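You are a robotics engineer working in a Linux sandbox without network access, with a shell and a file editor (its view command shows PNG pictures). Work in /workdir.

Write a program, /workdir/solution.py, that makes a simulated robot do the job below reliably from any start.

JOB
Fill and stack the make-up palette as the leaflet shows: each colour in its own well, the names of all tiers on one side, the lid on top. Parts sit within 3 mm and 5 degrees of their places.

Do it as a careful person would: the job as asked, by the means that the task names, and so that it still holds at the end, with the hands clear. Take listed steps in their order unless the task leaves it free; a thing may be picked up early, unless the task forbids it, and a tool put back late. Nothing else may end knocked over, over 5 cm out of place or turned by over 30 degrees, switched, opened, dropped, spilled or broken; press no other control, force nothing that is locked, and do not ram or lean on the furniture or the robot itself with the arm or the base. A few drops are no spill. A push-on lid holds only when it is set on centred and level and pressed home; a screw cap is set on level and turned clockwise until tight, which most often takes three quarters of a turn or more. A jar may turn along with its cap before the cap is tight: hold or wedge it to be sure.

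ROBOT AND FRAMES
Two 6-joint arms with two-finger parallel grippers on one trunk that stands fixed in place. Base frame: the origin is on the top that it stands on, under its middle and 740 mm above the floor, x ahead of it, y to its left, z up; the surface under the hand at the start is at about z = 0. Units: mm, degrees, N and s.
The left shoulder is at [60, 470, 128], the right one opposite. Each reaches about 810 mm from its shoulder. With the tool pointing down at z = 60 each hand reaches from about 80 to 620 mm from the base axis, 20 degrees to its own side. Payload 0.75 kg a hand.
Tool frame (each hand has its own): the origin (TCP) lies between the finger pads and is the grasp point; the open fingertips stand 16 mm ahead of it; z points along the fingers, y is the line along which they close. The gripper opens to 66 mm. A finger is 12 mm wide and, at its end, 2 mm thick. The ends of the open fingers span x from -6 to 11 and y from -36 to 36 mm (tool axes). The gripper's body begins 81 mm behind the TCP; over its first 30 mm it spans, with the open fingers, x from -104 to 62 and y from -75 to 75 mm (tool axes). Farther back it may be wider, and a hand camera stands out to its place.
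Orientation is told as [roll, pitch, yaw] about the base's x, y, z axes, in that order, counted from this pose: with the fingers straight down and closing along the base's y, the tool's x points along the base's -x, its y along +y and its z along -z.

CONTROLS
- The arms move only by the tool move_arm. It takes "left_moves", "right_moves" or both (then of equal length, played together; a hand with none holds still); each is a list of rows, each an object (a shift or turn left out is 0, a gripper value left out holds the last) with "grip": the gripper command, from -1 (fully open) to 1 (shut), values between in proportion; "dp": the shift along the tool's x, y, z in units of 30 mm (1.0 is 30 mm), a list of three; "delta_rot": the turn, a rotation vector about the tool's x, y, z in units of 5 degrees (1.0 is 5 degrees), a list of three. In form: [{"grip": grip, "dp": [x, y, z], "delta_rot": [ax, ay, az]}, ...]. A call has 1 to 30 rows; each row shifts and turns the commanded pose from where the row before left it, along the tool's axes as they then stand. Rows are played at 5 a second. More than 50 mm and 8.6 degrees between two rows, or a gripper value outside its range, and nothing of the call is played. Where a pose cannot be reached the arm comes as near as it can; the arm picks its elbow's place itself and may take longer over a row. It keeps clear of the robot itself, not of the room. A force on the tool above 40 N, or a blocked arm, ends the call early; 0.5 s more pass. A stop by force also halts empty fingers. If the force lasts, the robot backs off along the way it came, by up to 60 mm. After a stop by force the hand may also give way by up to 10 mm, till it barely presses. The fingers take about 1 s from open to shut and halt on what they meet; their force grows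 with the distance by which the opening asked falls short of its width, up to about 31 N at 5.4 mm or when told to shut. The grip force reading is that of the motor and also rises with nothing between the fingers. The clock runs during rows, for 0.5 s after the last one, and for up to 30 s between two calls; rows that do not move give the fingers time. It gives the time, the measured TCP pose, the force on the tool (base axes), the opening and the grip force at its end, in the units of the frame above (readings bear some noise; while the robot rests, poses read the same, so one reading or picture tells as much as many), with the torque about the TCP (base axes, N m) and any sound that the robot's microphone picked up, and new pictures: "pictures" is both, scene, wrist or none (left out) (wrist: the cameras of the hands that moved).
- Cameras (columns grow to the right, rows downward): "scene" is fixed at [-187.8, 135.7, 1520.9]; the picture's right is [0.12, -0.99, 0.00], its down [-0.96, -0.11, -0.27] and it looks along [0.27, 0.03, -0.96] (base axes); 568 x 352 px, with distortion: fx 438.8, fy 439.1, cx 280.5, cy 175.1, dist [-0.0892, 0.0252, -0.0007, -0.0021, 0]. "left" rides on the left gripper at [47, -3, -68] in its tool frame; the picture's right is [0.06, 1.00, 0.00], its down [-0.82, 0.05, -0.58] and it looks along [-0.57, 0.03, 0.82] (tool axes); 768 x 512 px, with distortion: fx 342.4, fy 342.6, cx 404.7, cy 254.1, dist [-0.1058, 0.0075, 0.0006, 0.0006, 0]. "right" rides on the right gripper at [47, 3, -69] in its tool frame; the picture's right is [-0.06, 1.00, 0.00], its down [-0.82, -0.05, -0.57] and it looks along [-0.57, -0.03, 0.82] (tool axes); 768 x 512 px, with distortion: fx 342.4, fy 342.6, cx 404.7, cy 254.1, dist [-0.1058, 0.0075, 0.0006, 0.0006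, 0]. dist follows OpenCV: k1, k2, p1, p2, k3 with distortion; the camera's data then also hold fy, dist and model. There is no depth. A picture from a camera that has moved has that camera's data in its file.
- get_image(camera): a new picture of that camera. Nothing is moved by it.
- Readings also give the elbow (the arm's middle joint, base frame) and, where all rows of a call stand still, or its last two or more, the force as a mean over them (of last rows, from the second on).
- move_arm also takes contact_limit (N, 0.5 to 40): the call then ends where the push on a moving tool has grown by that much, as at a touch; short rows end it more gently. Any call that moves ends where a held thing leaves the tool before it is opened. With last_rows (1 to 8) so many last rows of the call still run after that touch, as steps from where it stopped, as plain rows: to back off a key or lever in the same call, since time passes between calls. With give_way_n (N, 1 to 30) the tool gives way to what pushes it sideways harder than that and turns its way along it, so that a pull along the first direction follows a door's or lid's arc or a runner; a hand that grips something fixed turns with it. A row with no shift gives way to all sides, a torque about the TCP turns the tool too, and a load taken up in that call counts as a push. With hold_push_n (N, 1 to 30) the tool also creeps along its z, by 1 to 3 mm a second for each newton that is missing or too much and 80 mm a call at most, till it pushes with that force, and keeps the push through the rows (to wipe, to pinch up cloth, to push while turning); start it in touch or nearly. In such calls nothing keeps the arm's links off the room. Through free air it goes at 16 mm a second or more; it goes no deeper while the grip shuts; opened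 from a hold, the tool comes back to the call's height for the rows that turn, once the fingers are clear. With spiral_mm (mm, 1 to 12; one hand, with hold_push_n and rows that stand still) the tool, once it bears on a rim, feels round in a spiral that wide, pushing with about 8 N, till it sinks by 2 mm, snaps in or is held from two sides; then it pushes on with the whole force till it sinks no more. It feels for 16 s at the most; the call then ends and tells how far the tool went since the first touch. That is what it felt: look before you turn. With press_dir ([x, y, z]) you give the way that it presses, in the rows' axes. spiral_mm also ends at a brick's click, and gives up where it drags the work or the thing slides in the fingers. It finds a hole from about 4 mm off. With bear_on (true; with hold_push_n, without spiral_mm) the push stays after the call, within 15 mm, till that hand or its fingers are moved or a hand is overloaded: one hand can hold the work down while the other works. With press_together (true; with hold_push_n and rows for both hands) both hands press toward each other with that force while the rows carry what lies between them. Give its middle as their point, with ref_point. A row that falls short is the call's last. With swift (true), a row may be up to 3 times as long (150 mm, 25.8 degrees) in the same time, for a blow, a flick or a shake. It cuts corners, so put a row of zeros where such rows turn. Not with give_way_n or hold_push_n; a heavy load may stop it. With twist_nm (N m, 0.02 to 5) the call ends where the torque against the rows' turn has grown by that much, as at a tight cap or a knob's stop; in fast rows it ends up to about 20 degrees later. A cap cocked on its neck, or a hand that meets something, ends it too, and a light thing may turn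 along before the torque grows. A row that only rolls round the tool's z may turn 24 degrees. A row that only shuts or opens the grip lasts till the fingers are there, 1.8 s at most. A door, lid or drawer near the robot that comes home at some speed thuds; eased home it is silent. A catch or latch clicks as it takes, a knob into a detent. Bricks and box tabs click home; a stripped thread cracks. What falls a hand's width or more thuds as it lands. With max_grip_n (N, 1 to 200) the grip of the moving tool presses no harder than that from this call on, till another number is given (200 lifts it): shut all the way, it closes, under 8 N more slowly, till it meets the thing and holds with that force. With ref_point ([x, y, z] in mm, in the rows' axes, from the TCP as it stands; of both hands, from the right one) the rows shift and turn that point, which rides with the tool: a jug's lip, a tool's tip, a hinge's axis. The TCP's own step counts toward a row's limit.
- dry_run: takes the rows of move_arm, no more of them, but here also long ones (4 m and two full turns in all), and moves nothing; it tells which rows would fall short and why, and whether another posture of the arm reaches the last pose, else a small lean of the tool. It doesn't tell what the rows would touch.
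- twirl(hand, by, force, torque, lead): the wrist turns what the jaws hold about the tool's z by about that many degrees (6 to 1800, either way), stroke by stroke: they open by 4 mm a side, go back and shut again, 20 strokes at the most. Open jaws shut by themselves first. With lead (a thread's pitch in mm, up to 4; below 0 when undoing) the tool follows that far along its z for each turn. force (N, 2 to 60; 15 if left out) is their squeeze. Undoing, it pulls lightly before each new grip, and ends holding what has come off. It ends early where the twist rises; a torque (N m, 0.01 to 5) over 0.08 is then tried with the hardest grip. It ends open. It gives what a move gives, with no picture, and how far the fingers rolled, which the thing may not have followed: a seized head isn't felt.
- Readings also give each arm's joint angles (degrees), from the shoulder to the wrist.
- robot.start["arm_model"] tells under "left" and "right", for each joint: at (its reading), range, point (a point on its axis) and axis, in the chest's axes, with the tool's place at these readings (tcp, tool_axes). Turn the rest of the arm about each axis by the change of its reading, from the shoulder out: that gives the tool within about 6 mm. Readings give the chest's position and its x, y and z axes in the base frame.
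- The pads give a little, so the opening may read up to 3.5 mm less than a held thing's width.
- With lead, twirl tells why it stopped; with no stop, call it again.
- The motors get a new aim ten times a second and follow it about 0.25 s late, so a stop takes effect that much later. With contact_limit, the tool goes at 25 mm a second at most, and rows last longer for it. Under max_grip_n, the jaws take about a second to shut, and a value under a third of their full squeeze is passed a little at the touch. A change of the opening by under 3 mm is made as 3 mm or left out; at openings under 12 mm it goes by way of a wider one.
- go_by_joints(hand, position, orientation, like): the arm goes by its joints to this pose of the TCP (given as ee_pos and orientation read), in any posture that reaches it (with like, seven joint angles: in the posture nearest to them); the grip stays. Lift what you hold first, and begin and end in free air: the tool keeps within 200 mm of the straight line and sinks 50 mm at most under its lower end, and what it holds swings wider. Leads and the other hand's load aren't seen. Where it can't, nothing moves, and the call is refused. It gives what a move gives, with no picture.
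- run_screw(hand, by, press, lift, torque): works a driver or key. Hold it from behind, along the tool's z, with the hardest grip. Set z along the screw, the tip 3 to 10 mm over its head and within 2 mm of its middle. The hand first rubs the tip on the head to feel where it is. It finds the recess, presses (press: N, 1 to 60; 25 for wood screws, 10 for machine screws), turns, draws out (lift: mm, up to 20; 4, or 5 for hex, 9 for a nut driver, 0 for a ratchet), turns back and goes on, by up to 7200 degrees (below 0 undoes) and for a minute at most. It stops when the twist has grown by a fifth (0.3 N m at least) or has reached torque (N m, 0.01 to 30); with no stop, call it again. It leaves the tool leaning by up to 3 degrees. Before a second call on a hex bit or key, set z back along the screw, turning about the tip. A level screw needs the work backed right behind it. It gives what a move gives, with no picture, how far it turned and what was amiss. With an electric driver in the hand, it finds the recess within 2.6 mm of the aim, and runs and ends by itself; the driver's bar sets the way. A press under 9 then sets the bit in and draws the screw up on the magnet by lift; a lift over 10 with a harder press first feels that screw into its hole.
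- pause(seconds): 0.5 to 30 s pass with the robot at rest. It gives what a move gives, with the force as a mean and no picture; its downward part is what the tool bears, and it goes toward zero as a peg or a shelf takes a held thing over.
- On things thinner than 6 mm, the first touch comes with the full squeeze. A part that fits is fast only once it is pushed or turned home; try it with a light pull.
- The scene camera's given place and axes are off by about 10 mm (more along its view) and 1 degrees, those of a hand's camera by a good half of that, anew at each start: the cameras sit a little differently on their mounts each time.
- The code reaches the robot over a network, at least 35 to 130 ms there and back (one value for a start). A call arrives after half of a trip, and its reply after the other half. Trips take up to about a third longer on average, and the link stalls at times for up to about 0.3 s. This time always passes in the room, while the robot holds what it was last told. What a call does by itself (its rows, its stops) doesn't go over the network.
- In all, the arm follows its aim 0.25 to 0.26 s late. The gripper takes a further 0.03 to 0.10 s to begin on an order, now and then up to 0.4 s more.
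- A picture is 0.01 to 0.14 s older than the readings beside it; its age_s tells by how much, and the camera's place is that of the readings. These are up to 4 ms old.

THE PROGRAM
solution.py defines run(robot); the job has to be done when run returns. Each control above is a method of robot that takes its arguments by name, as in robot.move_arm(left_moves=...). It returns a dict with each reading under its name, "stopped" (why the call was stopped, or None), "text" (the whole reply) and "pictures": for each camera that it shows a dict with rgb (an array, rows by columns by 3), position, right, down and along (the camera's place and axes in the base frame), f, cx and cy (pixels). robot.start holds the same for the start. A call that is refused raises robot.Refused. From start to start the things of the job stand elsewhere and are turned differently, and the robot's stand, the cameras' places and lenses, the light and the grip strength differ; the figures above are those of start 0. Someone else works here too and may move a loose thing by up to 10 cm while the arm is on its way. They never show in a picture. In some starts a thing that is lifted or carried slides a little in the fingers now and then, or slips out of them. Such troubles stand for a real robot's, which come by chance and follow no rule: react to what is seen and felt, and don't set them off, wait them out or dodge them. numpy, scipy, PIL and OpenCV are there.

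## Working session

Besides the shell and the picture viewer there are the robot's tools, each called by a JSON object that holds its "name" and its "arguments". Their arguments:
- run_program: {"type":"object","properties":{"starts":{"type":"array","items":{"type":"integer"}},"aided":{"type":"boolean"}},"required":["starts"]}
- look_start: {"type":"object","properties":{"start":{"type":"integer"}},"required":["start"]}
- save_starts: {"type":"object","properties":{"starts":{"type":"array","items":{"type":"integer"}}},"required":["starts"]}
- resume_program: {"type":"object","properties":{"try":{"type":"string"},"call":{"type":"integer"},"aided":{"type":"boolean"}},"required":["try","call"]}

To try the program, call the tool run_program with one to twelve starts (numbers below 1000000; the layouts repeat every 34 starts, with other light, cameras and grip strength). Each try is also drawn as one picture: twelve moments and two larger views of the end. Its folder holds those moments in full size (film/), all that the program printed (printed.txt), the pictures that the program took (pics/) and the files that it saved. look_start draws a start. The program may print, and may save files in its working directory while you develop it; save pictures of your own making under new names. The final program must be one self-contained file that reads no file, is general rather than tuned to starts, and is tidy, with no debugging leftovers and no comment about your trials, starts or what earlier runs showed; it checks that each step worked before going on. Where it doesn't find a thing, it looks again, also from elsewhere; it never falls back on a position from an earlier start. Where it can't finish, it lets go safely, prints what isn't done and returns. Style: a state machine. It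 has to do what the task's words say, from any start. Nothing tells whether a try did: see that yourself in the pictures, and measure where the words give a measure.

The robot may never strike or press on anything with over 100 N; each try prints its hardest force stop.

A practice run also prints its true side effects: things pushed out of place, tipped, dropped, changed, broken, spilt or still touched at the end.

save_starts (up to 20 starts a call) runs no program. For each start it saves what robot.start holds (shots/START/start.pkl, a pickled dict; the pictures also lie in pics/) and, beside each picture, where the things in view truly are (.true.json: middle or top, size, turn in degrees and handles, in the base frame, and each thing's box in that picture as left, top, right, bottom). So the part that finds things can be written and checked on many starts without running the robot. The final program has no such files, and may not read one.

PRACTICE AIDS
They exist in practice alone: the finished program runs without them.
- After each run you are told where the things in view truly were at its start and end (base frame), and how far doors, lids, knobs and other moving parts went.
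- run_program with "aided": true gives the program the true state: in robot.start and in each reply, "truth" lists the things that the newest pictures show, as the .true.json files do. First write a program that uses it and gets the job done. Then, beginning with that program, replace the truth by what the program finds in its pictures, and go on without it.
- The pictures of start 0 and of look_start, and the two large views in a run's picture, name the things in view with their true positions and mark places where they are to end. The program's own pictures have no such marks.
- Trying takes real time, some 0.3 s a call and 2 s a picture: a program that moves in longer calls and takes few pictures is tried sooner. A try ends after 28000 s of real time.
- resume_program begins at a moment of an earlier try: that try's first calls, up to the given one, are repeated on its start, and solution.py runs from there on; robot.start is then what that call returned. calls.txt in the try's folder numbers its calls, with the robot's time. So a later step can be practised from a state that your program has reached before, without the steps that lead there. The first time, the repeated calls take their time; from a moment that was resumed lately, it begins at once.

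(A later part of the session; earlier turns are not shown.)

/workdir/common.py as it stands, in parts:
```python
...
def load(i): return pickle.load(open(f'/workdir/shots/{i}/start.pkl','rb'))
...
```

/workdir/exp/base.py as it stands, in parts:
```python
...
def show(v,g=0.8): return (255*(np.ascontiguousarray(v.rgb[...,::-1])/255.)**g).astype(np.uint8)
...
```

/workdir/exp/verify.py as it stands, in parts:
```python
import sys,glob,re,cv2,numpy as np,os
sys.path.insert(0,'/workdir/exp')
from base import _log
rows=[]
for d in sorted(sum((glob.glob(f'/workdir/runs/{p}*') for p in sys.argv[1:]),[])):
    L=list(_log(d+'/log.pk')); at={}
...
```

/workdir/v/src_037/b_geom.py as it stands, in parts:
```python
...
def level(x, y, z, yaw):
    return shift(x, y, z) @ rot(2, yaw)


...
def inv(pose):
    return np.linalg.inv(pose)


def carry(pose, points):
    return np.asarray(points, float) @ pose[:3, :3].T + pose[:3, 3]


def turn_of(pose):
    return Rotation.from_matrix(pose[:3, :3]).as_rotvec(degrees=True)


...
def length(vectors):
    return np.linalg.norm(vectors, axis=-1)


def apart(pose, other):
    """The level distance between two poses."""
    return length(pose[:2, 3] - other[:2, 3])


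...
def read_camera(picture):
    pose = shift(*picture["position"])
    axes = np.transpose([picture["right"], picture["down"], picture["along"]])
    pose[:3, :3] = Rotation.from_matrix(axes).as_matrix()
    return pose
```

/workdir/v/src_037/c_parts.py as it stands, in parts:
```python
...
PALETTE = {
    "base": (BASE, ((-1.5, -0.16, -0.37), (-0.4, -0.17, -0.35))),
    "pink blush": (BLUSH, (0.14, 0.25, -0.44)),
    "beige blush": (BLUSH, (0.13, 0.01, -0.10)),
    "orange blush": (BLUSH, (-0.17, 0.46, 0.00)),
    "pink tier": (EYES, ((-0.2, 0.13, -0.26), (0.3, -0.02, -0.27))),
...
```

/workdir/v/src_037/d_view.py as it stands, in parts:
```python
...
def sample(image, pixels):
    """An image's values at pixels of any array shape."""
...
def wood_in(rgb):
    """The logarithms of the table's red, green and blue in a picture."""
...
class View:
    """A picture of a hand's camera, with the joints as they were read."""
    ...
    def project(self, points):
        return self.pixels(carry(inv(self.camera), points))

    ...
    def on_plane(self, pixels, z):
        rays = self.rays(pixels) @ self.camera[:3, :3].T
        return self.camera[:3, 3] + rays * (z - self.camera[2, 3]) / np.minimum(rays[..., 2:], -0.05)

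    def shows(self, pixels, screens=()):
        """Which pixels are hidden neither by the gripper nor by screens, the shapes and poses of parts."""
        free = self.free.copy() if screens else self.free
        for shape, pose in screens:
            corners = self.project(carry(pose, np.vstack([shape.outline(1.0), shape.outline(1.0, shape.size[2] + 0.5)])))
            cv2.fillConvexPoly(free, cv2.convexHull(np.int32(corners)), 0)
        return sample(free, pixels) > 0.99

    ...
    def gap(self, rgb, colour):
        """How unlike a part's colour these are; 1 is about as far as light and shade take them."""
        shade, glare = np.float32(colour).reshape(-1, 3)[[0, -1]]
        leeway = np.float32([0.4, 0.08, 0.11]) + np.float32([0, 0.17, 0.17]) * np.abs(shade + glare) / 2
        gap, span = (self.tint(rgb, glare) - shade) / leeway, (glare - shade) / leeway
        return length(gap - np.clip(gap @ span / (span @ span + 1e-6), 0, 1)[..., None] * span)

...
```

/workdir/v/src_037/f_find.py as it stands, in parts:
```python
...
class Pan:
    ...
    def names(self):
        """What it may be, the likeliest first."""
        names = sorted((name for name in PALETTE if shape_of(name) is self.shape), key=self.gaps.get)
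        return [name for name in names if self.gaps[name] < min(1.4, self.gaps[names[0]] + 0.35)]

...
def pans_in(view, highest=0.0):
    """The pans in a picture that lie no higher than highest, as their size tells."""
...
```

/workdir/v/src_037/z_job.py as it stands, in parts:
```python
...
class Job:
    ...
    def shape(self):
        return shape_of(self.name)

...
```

View /workdir/v/a.png

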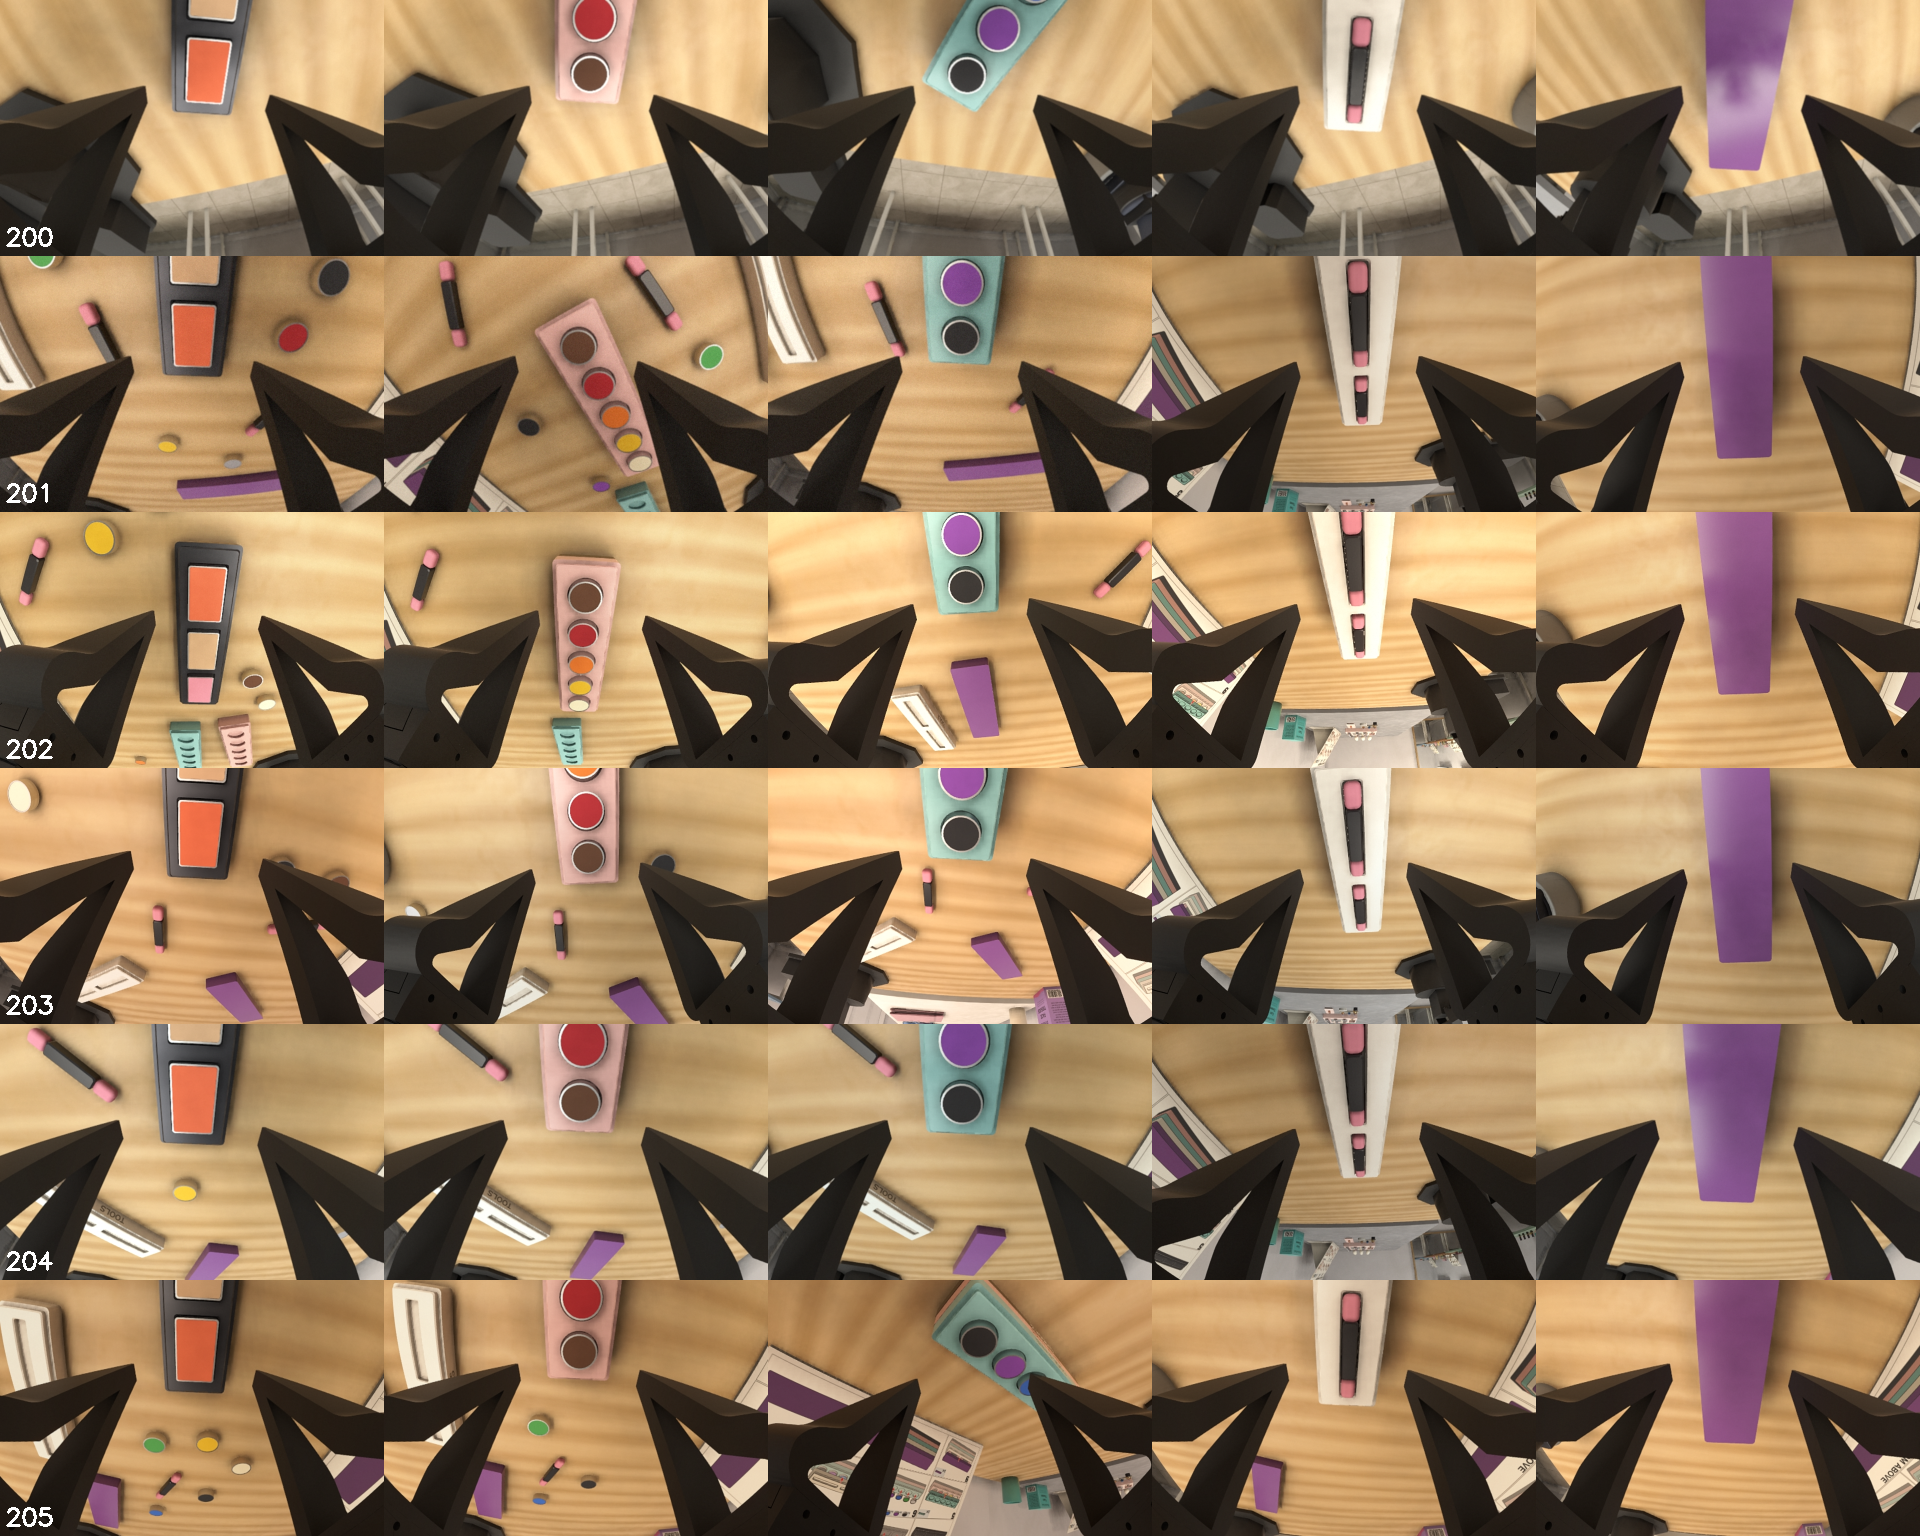

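{"name": "run_program", "arguments": {"starts": [206,207,208,209,210,211]}}

```text
start 206: the program ran to its end; ended at 968 s after 377 calls; force stops 0; side effects: none; picture: runs/038_start206/film.png
truly, at the start (base frame, mm): palette base middle [353.0, 26.0, 11.0], turned 88.0 degrees; pink blush pan middle [520.0, 47.0, 5.0], turned -70.0 degrees; beige blush pan middle [497.0, 189.0, 5.0], turned -72.0 degrees; orange blush pan middle [517.0, 378.0, 5.0], turned 25.0 degrees; pink palette tier middle [202.0, 276.0, 11.0], turned -25.0 degrees; cream eyeshadow pan middle [279.0, 116.0, 6.0], turned 38.0 degrees; yellow eyeshadow pan middle [613.0, -223.0, 6.0], turned -86.0 degrees; orange eyeshadow pan middle [422.0, 258.0, 6.0], turned 84.0 degrees; red eyeshadow pan middle [196.0, -17.0, 6.0], turned 63.0 degrees; brown eyeshadow pan middle [424.0, 210.0, 6.0], turned 170.0 degrees; teal palette tier middle [355.0, 310.0, 11.0], turned -90.0 degrees; silver eyeshadow pan middle [505.0, -136.0, 6.0], turned 39.0 degrees; green eyeshadow pan middle [430.0, -14.0, 6.0], turned 38.0 degrees; blue eyeshadow pan middle [477.0, 122.0, 6.0], turned 6.0 degrees; purple eyeshadow pan middle [481.0, 274.0, 6.0], turned -33.0 degrees; black eyeshadow pan middle [489.0, -48.0, 6.0], turned 62.0 degrees
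truly, at the end (base frame, mm): palette base middle [353.0, 26.0, 11.0], turned 88.0 degrees; pink palette tier middle [353.0, 26.0, 27.0], turned 88.0 degrees; teal palette tier middle [352.0, 26.0, 43.0], turned 88.0 degrees; white palette tier middle [352.0, 26.0, 59.0], turned 88.0 degrees; eyeshadow applicator middle [351.0, -21.0, 69.0], turned 88.0 degrees; palette lid middle [352.0, 27.0, 72.0], turned 88.0 degrees; face tissues box middle [700.0, -530.0, 60.0], turned -81.0 degrees
calls 377 real 1091
 5.5 F [-0.4, 1.0, 6.9]
RELEASE lid [call 373]
CHECK lid [call 375]
  check [ 0.48  0.49 -0.11] tilt 0.3 high 0.4 q 0.86 
CHOOSE lid [call 376]
FINISH lid [call 376]
The palette is filled and closed.

start 207: the program ran to its end; ended at 1107 s after 428 calls; force stops 0; side effects: none; picture: runs/038_start207/film.png
truly, at the start (base frame, mm): palette base middle [221.0, 118.0, 11.0], turned -5.0 degrees; pink blush pan middle [350.0, 35.0, 5.0], turned 27.0 degrees; beige blush pan middle [425.0, 81.0, 5.0], turned -172.0 degrees; orange blush pan middle [501.0, 333.0, 5.0], turned -143.0 degrees; pink palette tier middle [258.0, 502.0, 11.0], turned -75.0 degrees; yellow eyeshadow pan middle [648.0, -108.0, 6.0], turned -7.0 degrees; orange eyeshadow pan middle [265.0, 217.0, 6.0], turned 107.0 degrees; red eyeshadow pan middle [403.0, -202.0, 6.0], turned 69.0 degrees; brown eyeshadow pan middle [237.0, 355.0, 6.0], turned -171.0 degrees; teal palette tier middle [355.0, 410.0, 11.0], turned -90.0 degrees; silver eyeshadow pan middle [554.0, -157.0, 6.0], turned -122.0 degrees; green eyeshadow pan middle [137.0, 223.0, 6.0], turned 128.0 degrees; blue eyeshadow pan middle [567.0, -102.0, 6.0], turned -54.0 degrees; purple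 eyeshadow pan middle [454.0, 184.0, 6.0], turned 168.0 degrees; black eyeshadow pan middle [504.0, 116.0, 6.0], turned -41.0 degrees; white palette tier middle [175.0, -177.0, 11.0], turned 145.0 degrees
truly, at the end (base frame, mm): palette lid middle [222.0, 117.0, 72.0], turned 175.0 degrees; face tissues box middle [700.0, -430.0, 60.0], turned -81.0 degrees
calls 428 real 1189
 4.0 F [1.2, -1.4, 9.9]
RELEASE lid [call 424]
CHECK lid [call 426]
  check [ 0.78 -0.3   0.8 ] tilt 0.4 high 1.6 q 0.87 
CHOOSE lid [call 427]
FINISH lid [call 427]
The palette is filled and closed.

start 208: the program ran to its end; ended at 932 s after 361 calls; force stops 0; side effects: none; picture: runs/038_start208/film.png
truly, at the start (base frame, mm): palette base middle [151.0, 126.0, 11.0], turned -3.0 degrees; pink blush pan middle [242.0, 19.0, 5.0], turned -13.0 degrees; beige blush pan middle [456.0, 2.0, 5.0], turned -85.0 degrees; orange blush pan middle [421.0, 233.0, 5.0], turned 114.0 degrees; pink palette tier middle [276.0, 325.0, 11.0], turned -89.0 degrees; cream eyeshadow pan middle [348.0, 303.0, 6.0], turned 173.0 degrees; yellow eyeshadow pan middle [287.0, 76.0, 6.0], turned -54.0 degrees; orange eyeshadow pan middle [163.0, 220.0, 6.0], turned -147.0 degrees; red eyeshadow pan middle [281.0, -34.0, 6.0], turned -98.0 degrees; brown eyeshadow pan middle [394.0, 60.0, 6.0], turned -4.0 degrees; teal palette tier middle [423.0, 487.0, 11.0], turned 171.0 degrees; silver eyeshadow pan middle [401.0, -14.0, 6.0], turned 14.0 degrees; green eyeshadow pan middle [340.0, 219.0, 6.0], turned 170.0 degrees; blue eyeshadow pan middle [181.0, -25.0, 6.0], turned -167.0 degrees; purple eyeshadow pan middle [482.0, 208.0, 6.0], turned -62.0 degrees; black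 eyeshadow pan middle [443.0, -246.0, 6.0], turned -104.0 degrees
truly, at the end (base frame, mm): palette lid middle [150.0, 127.0, 72.0], turned 177.0 degrees; face tissues box middle [700.0, -530.0, 60.0], turned -81.0 degrees
calls 361 real 1036
5.7 F [-0.5, 0.1, 10.0]
RELEASE lid [call 357]
CHECK lid [call 359]
  check [ 0.16 -0.08  0.67] tilt 0.7 high 1.8 q 0.86 
CHOOSE lid [call 360]
FINISH lid [call 360]
The palette is filled and closed.

start 209: the program ran to its end; ended at 1134 s after 430 calls; force stops 0; side effects: none; picture: runs/038_start209/film.png
truly, at the start (base frame, mm): palette base middle [311.0, -62.0, 11.0], turned -94.0 degrees; pink blush pan middle [497.0, -159.0, 5.0], turned 126.0 degrees; beige blush pan middle [439.0, -86.0, 5.0], turned -49.0 degrees; orange blush pan middle [526.0, 78.0, 5.0], turned 88.0 degrees; pink palette tier middle [237.0, 309.0, 11.0], turned 14.0 degrees; cream eyeshadow pan middle [335.0, 98.0, 6.0], turned 98.0 degrees; yellow eyeshadow pan middle [584.0, -361.0, 6.0], turned -49.0 degrees; orange eyeshadow pan middle [206.0, 114.0, 6.0], turned 78.0 degrees; red eyeshadow pan middle [358.0, -209.0, 6.0], turned 63.0 degrees; brown eyeshadow pan middle [504.0, 162.0, 6.0], turned 20.0 degrees; teal palette tier middle [398.0, 271.0, 11.0], turned 82.0 degrees; silver eyeshadow pan middle [246.0, -214.0, 6.0], turned 66.0 degrees; green eyeshadow pan middle [613.0, 200.0, 6.0], turned -24.0 degrees; blue eyeshadow pan middle [400.0, 89.0, 6.0], turned -90.0 degrees; purple eyeshadow pan middle [428.0, 8.0, 6.0], turned -88.0 degrees; black eyeshadow pan middle [122.0, -20.0, 6.0], turned 120.0 degrees
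truly, at the end (base frame, mm): palette base middle [311.0, -62.0, 11.0], turned -94.0 degrees; pink palette tier middle [311.0, -62.0, 27.0], turned -94.0 degrees; teal palette tier middle [311.0, -63.0, 43.0], turned -94.0 degrees; silver eyeshadow pan middle [317.0, 10.0, 54.0], turned -120.0 degrees; green eyeshadow pan middle [315.0, -26.0, 54.0], turned -109.0 degrees; blue eyeshadow pan middle [312.0, -63.0, 54.0], turned -68.0 degrees; black eyeshadow pan middle [306.0, -136.0, 54.0], turned 43.0 degrees; white palette tier middle [311.0, -63.0, 59.0], turned -94.0 degrees; eyeshadow applicator middle [307.0, -110.0, 69.0], turned -94.0 degrees; palette lid middle [311.0, -63.0, 72.0], turned 86.0 degrees; pen pot middle [700.0, 530.0, 50.0], turned -99.0 degrees; face tissues box middle [700.0, -630.0, 60.0], turned -81.0 degrees
calls 430 real 1219
tips 5.7 F [0.8, 1.3, 4.1]
RELEASE lid [call 426]
CHECK lid [call 428]
  check [0.18 0.57 0.43] tilt 0.6 high 1.5 q 0.86 
CHOOSE lid [call 429]
FINISH lid [call 429]
The palette is filled and closed.

start 210: the program ran to its end; ended at 1044 s after 404 calls; force stops 0; side effects: none; picture: runs/038_start210/film.png
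truly, at the start (base frame, mm): palette base middle [197.0, -57.0, 11.0], turned -132.0 degrees; pink blush pan middle [347.0, -42.0, 5.0], turned 74.0 degrees; beige blush pan middle [483.0, 2.0, 5.0], turned -1.0 degrees; orange blush pan middle [367.0, -131.0, 5.0], turned 98.0 degrees; pink palette tier middle [178.0, 222.0, 11.0], turned 119.0 degrees; cream eyeshadow pan middle [465.0, 284.0, 6.0], turned 64.0 degrees; yellow eyeshadow pan middle [280.0, -231.0, 6.0], turned -57.0 degrees; orange eyeshadow pan middle [344.0, 378.0, 6.0], turned 42.0 degrees; red eyeshadow pan middle [498.0, -182.0, 6.0], turned -80.0 degrees; brown eyeshadow pan middle [409.0, 68.0, 6.0], turned 42.0 degrees; teal palette tier middle [376.0, 195.0, 11.0], turned -175.0 degrees; silver eyeshadow pan middle [406.0, 6.0, 6.0], turned 120.0 degrees; green eyeshadow pan middle [420.0, 124.0, 6.0], turned 136.0 degrees; blue eyeshadow pan middle [348.0, -212.0, 6.0], turned 164.0 degrees; purple eyeshadow pan middle [551.0, 261.0, 6.0], turned -45.0 degrees; black eyeshadow pan middle [354.0, 122.0, 6.0], turned 133.0 degrees
truly, at the end (base frame, mm): palette base middle [197.0, -57.0, 11.0], turned -132.0 degrees; pink palette tier middle [197.0, -57.0, 27.0], turned -132.0 degrees; teal palette tier middle [197.0, -56.0, 43.0], turned -132.0 degrees; silver eyeshadow pan middle [246.0, -1.0, 54.0], turned -84.0 degrees; green eyeshadow pan middle [221.0, -29.0, 54.0], turned -94.0 degrees; blue eyeshadow pan middle [197.0, -56.0, 54.0], turned -143.0 degrees; purple eyeshadow pan middle [173.0, -83.0, 54.0], turned -105.0 degrees; black eyeshadow pan middle [149.0, -111.0, 54.0], turned 160.0 degrees; white palette tier middle [197.0, -55.0, 59.0], turned -132.0 degrees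; eyeshadow applicator middle [228.0, -20.0, 69.0], turned -132.0 degrees; eyeshadow applicator middle [166.0, -90.0, 69.0], turned 48.0 degrees; palette lid middle [197.0, -55.0, 72.0], turned 48.0 degrees; face tissues box middle [700.0, -580.0, 60.0], turned -81.0 degrees; pen pot middle [700.0, 580.0, 50.0], turned -99.0 degrees
calls 404 real 1133
s 5.1 F [1.0, 1.3, 7.5]
RELEASE lid [call 400]
CHECK lid [call 402]
  check [ 1.21  1.42 -0.12] tilt 0.5 high 0.7 q 0.86 
CHOOSE lid [call 403]
FINISH lid [call 403]
The palette is filled and closed.

start 211: the program ran to its end; ended at 1013 s after 395 calls; force stops 0; side effects: none; picture: runs/038_start211/film.png
truly, at the start (base frame, mm): palette base middle [320.0, -36.0, 11.0], turned -92.0 degrees; pink blush pan middle [347.0, 106.0, 5.0], turned -81.0 degrees; beige blush pan middle [498.0, -85.0, 5.0], turned 141.0 degrees; orange blush pan middle [447.0, 135.0, 5.0], turned 162.0 degrees; pink palette tier middle [255.0, 187.0, 11.0], turned 97.0 degrees; cream eyeshadow pan middle [530.0, 249.0, 6.0], turned 66.0 degrees; yellow eyeshadow pan middle [301.0, -193.0, 6.0], turned 101.0 degrees; orange eyeshadow pan middle [115.0, 156.0, 6.0], turned 155.0 degrees; red eyeshadow pan middle [455.0, -186.0, 6.0], turned 111.0 degrees; brown eyeshadow pan middle [230.0, -65.0, 6.0], turned 34.0 degrees; teal palette tier middle [345.0, 258.0, 11.0], turned -90.0 degrees; silver eyeshadow pan middle [350.0, -445.0, 6.0], turned 48.0 degrees; green eyeshadow pan middle [172.0, 62.0, 6.0], turned -86.0 degrees; blue eyeshadow pan middle [391.0, -11.0, 6.0], turned -130.0 degrees; purple eyeshadow pan middle [440.0, 46.0, 6.0], turned -151.0 degrees; black eyeshadow pan middle [416.0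, -337.0, 6.0], turned 46.0 degrees
truly, at the end (base frame, mm): palette base middle [320.0, -36.0, 11.0], turned -92.0 degrees; pink palette tier middle [320.0, -36.0, 27.0], turned -92.0 degrees; teal palette tier middle [321.0, -36.0, 43.0], turned -92.0 degrees; silver eyeshadow pan middle [324.0, 37.0, 54.0], turned -51.0 degrees; green eyeshadow pan middle [322.0, 1.0, 54.0], turned -4.0 degrees; blue eyeshadow pan middle [321.0, -36.0, 54.0], turned -41.0 degrees; purple eyeshadow pan middle [320.0, -72.0, 54.0], turned -131.0 degrees; white palette tier middle [321.0, -35.0, 59.0], turned -92.0 degrees; eyeshadow applicator middle [323.0, 12.0, 69.0], turned -92.0 degrees; palette lid middle [321.0, -35.0, 72.0], turned -92.0 degrees; pen pot middle [700.0, 530.0, 50.0], turned -99.0 degrees
calls 395 real 1111
s 5.2 F [-0.3, -1.8, 16.5]
RELEASE lid [call 391]
CHECK lid [call 393]
  check [0.43 0.19 0.67] tilt 0.3 high 1.2 q 0.86 
CHOOSE lid [call 394]
FINISH lid [call 394]
The palette is filled and closed.
```

```bash
cd /workdir; python3 exp/sumry.py 038 | cut -c1-130 | grep -v "right height" | head -70
```

```text
038_start206 calls 376 relays 0
   GRASP@135 yellow pan: the yellow pan is not where it was
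   LOWER@178 red pan: it does not go down
   LOWER@199 brown pan: it does not go down
   LOWER@283 purple pan: it does not go down
   FINISH@376 The palette is filled and closed.
038_start207 calls 427 relays 3
   APPROACH@144 yellow pan: the yellow pan is not where it was
   APPROACH@149 yellow pan: the yellow pan is not where it was
   APPROACH@185 red pan: the red pan is not where it was
   FINISH@427 The palette is filled and closed.
038_start208 calls 360 relays 2
   FINISH@360 The palette is filled and closed.
038_start209 calls 429 relays 2
   APPROACH@44 pink blush: the pink blush is not where it was
   ~pink blush@53 held [-0.24 -0.   -2.24] [0.   0.25 0.01] slid 2.4 q 0.75 opening 29.4
   ~beige blush@68 held [-0.22 -0.01 -2.36] [-0.02  0.22  0.01] slid 2.5 q 0.75 opening 29.4
   LOWER@102 orange blush: it does not go down
   LOWER@175 yellow pan: it does not go down
   ALIGN@259 teal tier: align ended early (stopped in row 4 (left hand): the held thing left the tool; the commanded pose i
   RECOVER@260 teal tier: the teal tier is not where it was
   FINISH@429 The palette is filled and closed.
038_start210 calls 403 relays 0
   LOWER@84 orange blush: it does not go down
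   LOWER@184 red pan: it does not go down
   LOWER@239 silver pan: it does not go down
   ALIGN@244 silver pan: it does not sit well in the fingers
   FINISH@403 The palette is filled and closed.
038_start211 calls 394 relays 0
   ~cream pan@137 held [-0.33 -0.21 -2.1 ] [-0.37  0.52 -0.  ] slid 2.3 q 0.72 opening 25.7
   LOWER@170 orange pan: it does not go down
   ~orange pan@177 held [-0.05 -0.05 -2.84] [0.01 0.07 0.  ] slid 2.9 q 0.72 opening 25.7
   LOWER@282 blue pan: it does not go down
   FINISH@394 The palette is filled and closed.
at grasp 130 xy [0.56 1.   2.34] z [-1.7  -0.86  0.23  1.22  2.51]
gripped 130 xy [0.47 1.26 7.39] z [-4.68 -1.11  0.07  1.2   3.29]
down 154 xy [0.46 0.88 1.54] z [-1.1  -0.17  0.75  2.41  3.76]
stages [  0 129  21   2   2] slid [2.3  2.66 2.83]
```

```bash
cd /workdir; cat > exp/verify2.py <<'E'
"""Checks a try from its saved pictures only: order of colours in each tier, and the stack's long sides."""
import sys; sys.path.insert(0,'/workdir/exp')
from base import *
def pview(p):
    j=json.load(open(p[:-4]+'.json')); v=View.__new__(View)
    v.focal=np.array([j['f'],j['fy']]); v.centre=np.array([j['cx'],j['cy']]); v.bend=np.array(j['dist'])
    v.rgb=cv2.GaussianBlur(cv2.imread(p)[...,::-1].astype(np.float32),(0,0),0.7); v.wood=wood_in(v.rgb[::4,::4]); v.camera=read_camera(j)
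    v.free=np.ones(v.rgb.shape[:2],np.float32); v.free[:2]=v.free[-2:]=0; v.free[:,:2]=v.free[:,-2:]=0; return v
N=list(PALETTE); TIERS=[N[1:4],N[5:10],N[11:16]]
rows=[]
for d in sorted(sum((glob.glob(f'/workdir/runs/{p}*') for p in sys.argv[1:]),[])):
    P=sorted((p for p in glob.glob(d+'/pics/*.png') if 'scene' not in p),key=lambda p:int(os.path.basename(p).split('_')[0]))[34:]
    V=[pview(p) for p in P]
    last=V[-1]; yaw=np.degrees(np.arctan2(last.camera[1,0],last.camera[0,0]))+90
    purple=(last.gap(last.rgb[::4,::4],PALETTE['lid'][1])<1.5)
    mid=last.on_plane(np.array([405.,150.]),81); pal=level(mid[0],mid[1],0,yaw)
    ys,xs=np.nonzero(purple); Q=last.on_plane(np.c_[xs,ys]*4.0,81); Q=Q[length(Q-mid)<130]
    if len(Q)>200:
        (cx,cy),(a,b),t=cv2.minAreaRect(np.float32(Q[:,:2])); pal=level(cx,cy,0,t if a>b else t+90)
    pairs=set(); best=[(0,None)]*3
    for v in V:
        if length(v.camera[:2,3]-pal[:2,3])>230: continue
        found={p.names()[0]:p.pose for p in pans_in(v,70)}
        for k,T in enumerate(TIERS):
            here={(a,b) for a,b in zip(T,T[1:]) if a in found and b in found and abs(apart(found[a],found[b])-(60 if k==0 else 36.5))<7 and min(found[a][2,3],found[b][2,3])>16*k+4}
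            pairs|=here
            if len(here)>=max(best[k][0],1): best[k]=(len(here),v)
    print(d.split('/')[-1],'neighbours not confirmed:',[(a,b) for T in TIERS for a,b in zip(T,T[1:]) if (a,b) not in pairs])
    row=[cv2.resize(show(v),(384,256),interpolation=cv2.INTER_AREA) if v else np.zeros((256,384,3),np.uint8) for _,v in best]
    X,Z=np.meshgrid(np.linspace(-125,125,384),np.linspace(85,-15,256))
    for side in (1,-1):
        W=carry(pal,np.stack([-side*X,X*0+side*27,Z],-1)); core=W[60:200:12,130:260:12]; cands=[]
        for v in V[-24:]:
            eye=carry(inv(pal),v.camera[:3,3]); px=v.project(core); ok=v.shows(px)&(carry(inv(v.camera),core)[...,2]>30)&(sample(v.rgb,px).max(-1)>60)
            cands.append((ok.mean()**3*(side*eye[1]-27)/length(eye-[0,side*27,30])**2,v))
        s,v=max(cands,key=lambda c:c[0]); row.append(sample(show(v),v.project(W)) if s>0 else np.zeros((256,384,3),np.uint8))
    row=np.hstack(row); cv2.putText(row,d.split('start')[-1],(5,245),0,0.8,(255,255,255),2); rows.append(row)
cv2.imwrite('/workdir/v/a.png',np.vstack(rows))
E
rm -f v/a.png; time timeout 560 python3 exp/verify2.py 038 2>&1 | cut -c1-200
```

```text
038_start206 neighbours not confirmed: [('pink blush', 'beige blush'), ('beige blush', 'orange blush'), ('yellow pan', 'orange pan'), ('orange pan', 'red pan'), ('red pan', 'brown pan'), ('green pan',
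038_start207 neighbours not confirmed: [('pink blush', 'beige blush'), ('beige blush', 'orange blush'), ('cream pan', 'yellow pan'), ('orange pan', 'red pan'), ('green pan', 'blue pan')]
038_start208 neighbours not confirmed: [('pink blush', 'beige blush'), ('beige blush', 'orange blush'), ('orange pan', 'red pan'), ('purple pan', 'black pan')]
038_start209 neighbours not confirmed: [('beige blush', 'orange blush'), ('yellow pan', 'orange pan'), ('silver pan', 'green pan'), ('green pan', 'blue pan')]
038_start210 neighbours not confirmed: [('beige blush', 'orange blush'), ('cream pan', 'yellow pan'), ('yellow pan', 'orange pan')]
038_start211 neighbours not confirmed: [('orange pan', 'red pan'), ('red pan', 'brown pan'), ('purple pan', 'black pan')]
real	3m37.182s
user	3m29.262s
sys	0m5.200s
```

View /workdir/v/a.png

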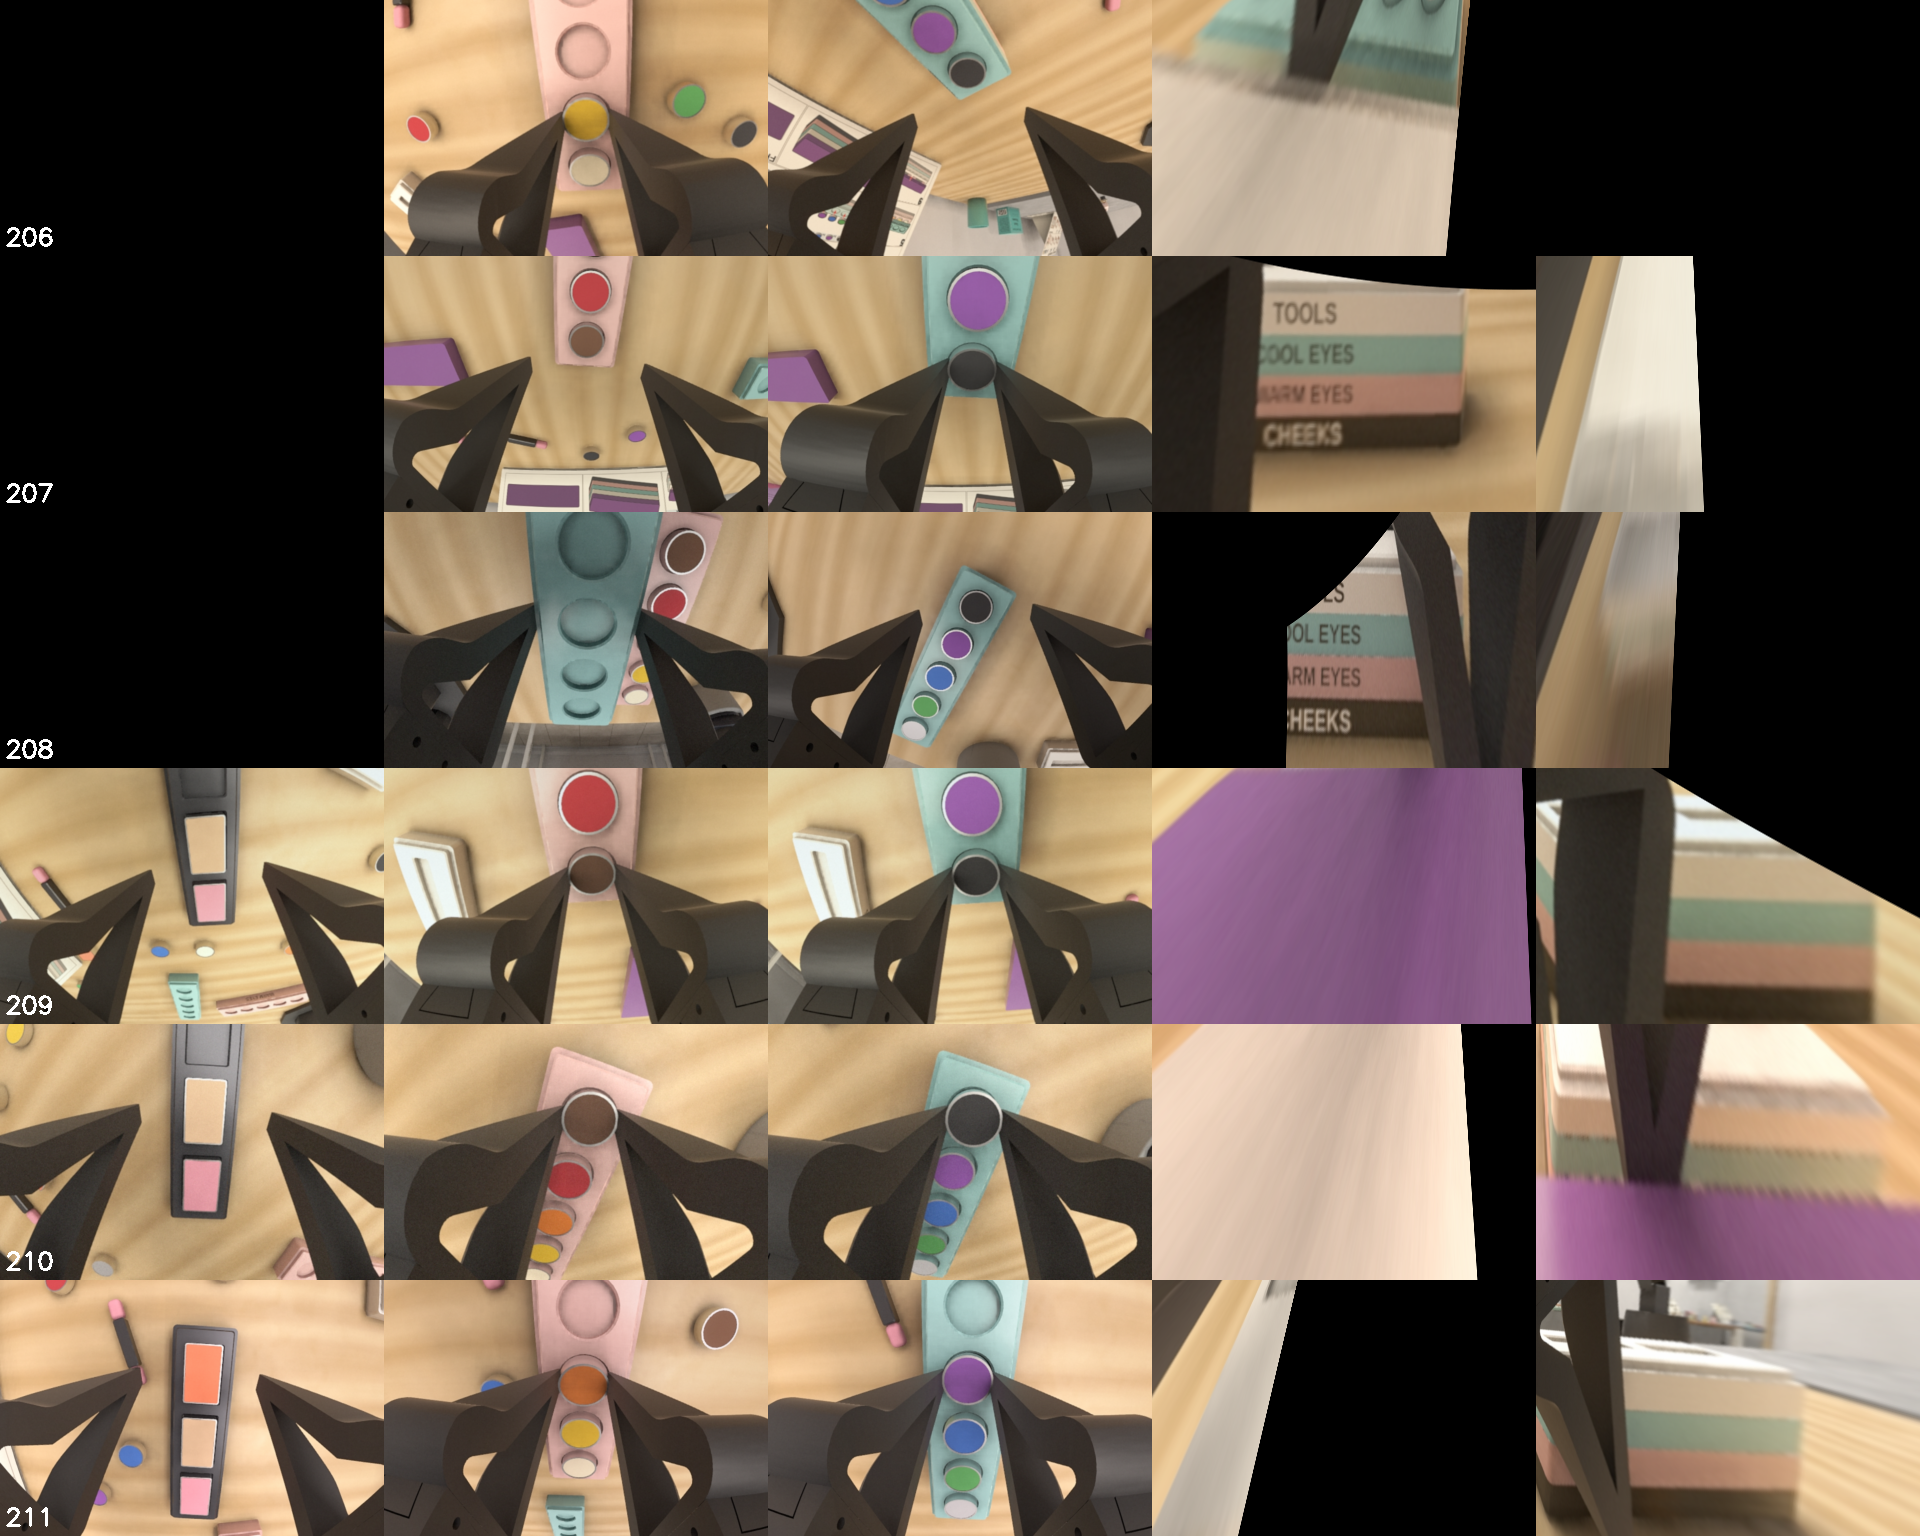

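```bash
cd /workdir; cat > exp/verify3.py <<'E'
"""One strip a try: the picture taken after each part was let go (the camera has risen straight up)."""
import sys; sys.path.insert(0,'/workdir/exp')
from base import *
rows=[]
for d in sorted(sum((glob.glob(f'/workdir/runs/{p}*') for p in sys.argv[1:]),[])):
    P=sorted((p for p in glob.glob(d+'/pics/*.png') if 'scene' not in p),key=lambda p:int(os.path.basename(p).split('_')[0]))[34:]
    C=[read_camera(json.load(open(p[:-4]+'.json'))) for p in P]; row=[]
    for a,b,p in zip(C,C[1:],P[1:]):
        if b[2,3]-a[2,3]>33 and apart(a,b)<6 and length(turn_of(inv(a)@b))<3 and apart(b,C[-1])<190:
            row.append(cv2.resize(cv2.imread(p)[0:400,300:510],(84,160),interpolation=cv2.INTER_AREA))
    print(d.split('/')[-1],len(row)); row=row[-23:]
    row=np.hstack(row+[np.zeros((160,84,3),np.uint8)]*(23-len(row))); cv2.putText(row,d.split('start')[-1],(1875,150),0,0.8,(255,255,255),2); rows.append(row)
cv2.imwrite('/workdir/v/a.png',np.vstack(rows))
E
rm -f v/a.png; timeout 560 python3 exp/verify3.py 037 038 2>&1 | cut -c1-200 | tr '\n' ' '
```

```text
037_start200 19 037_start201 19 037_start202 19 037_start203 19 037_start204 19 037_start205 19 038_start206 19 038_start207 19 038_start208 19 038_start209 19 038_start210 19 038_start211 18 
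```

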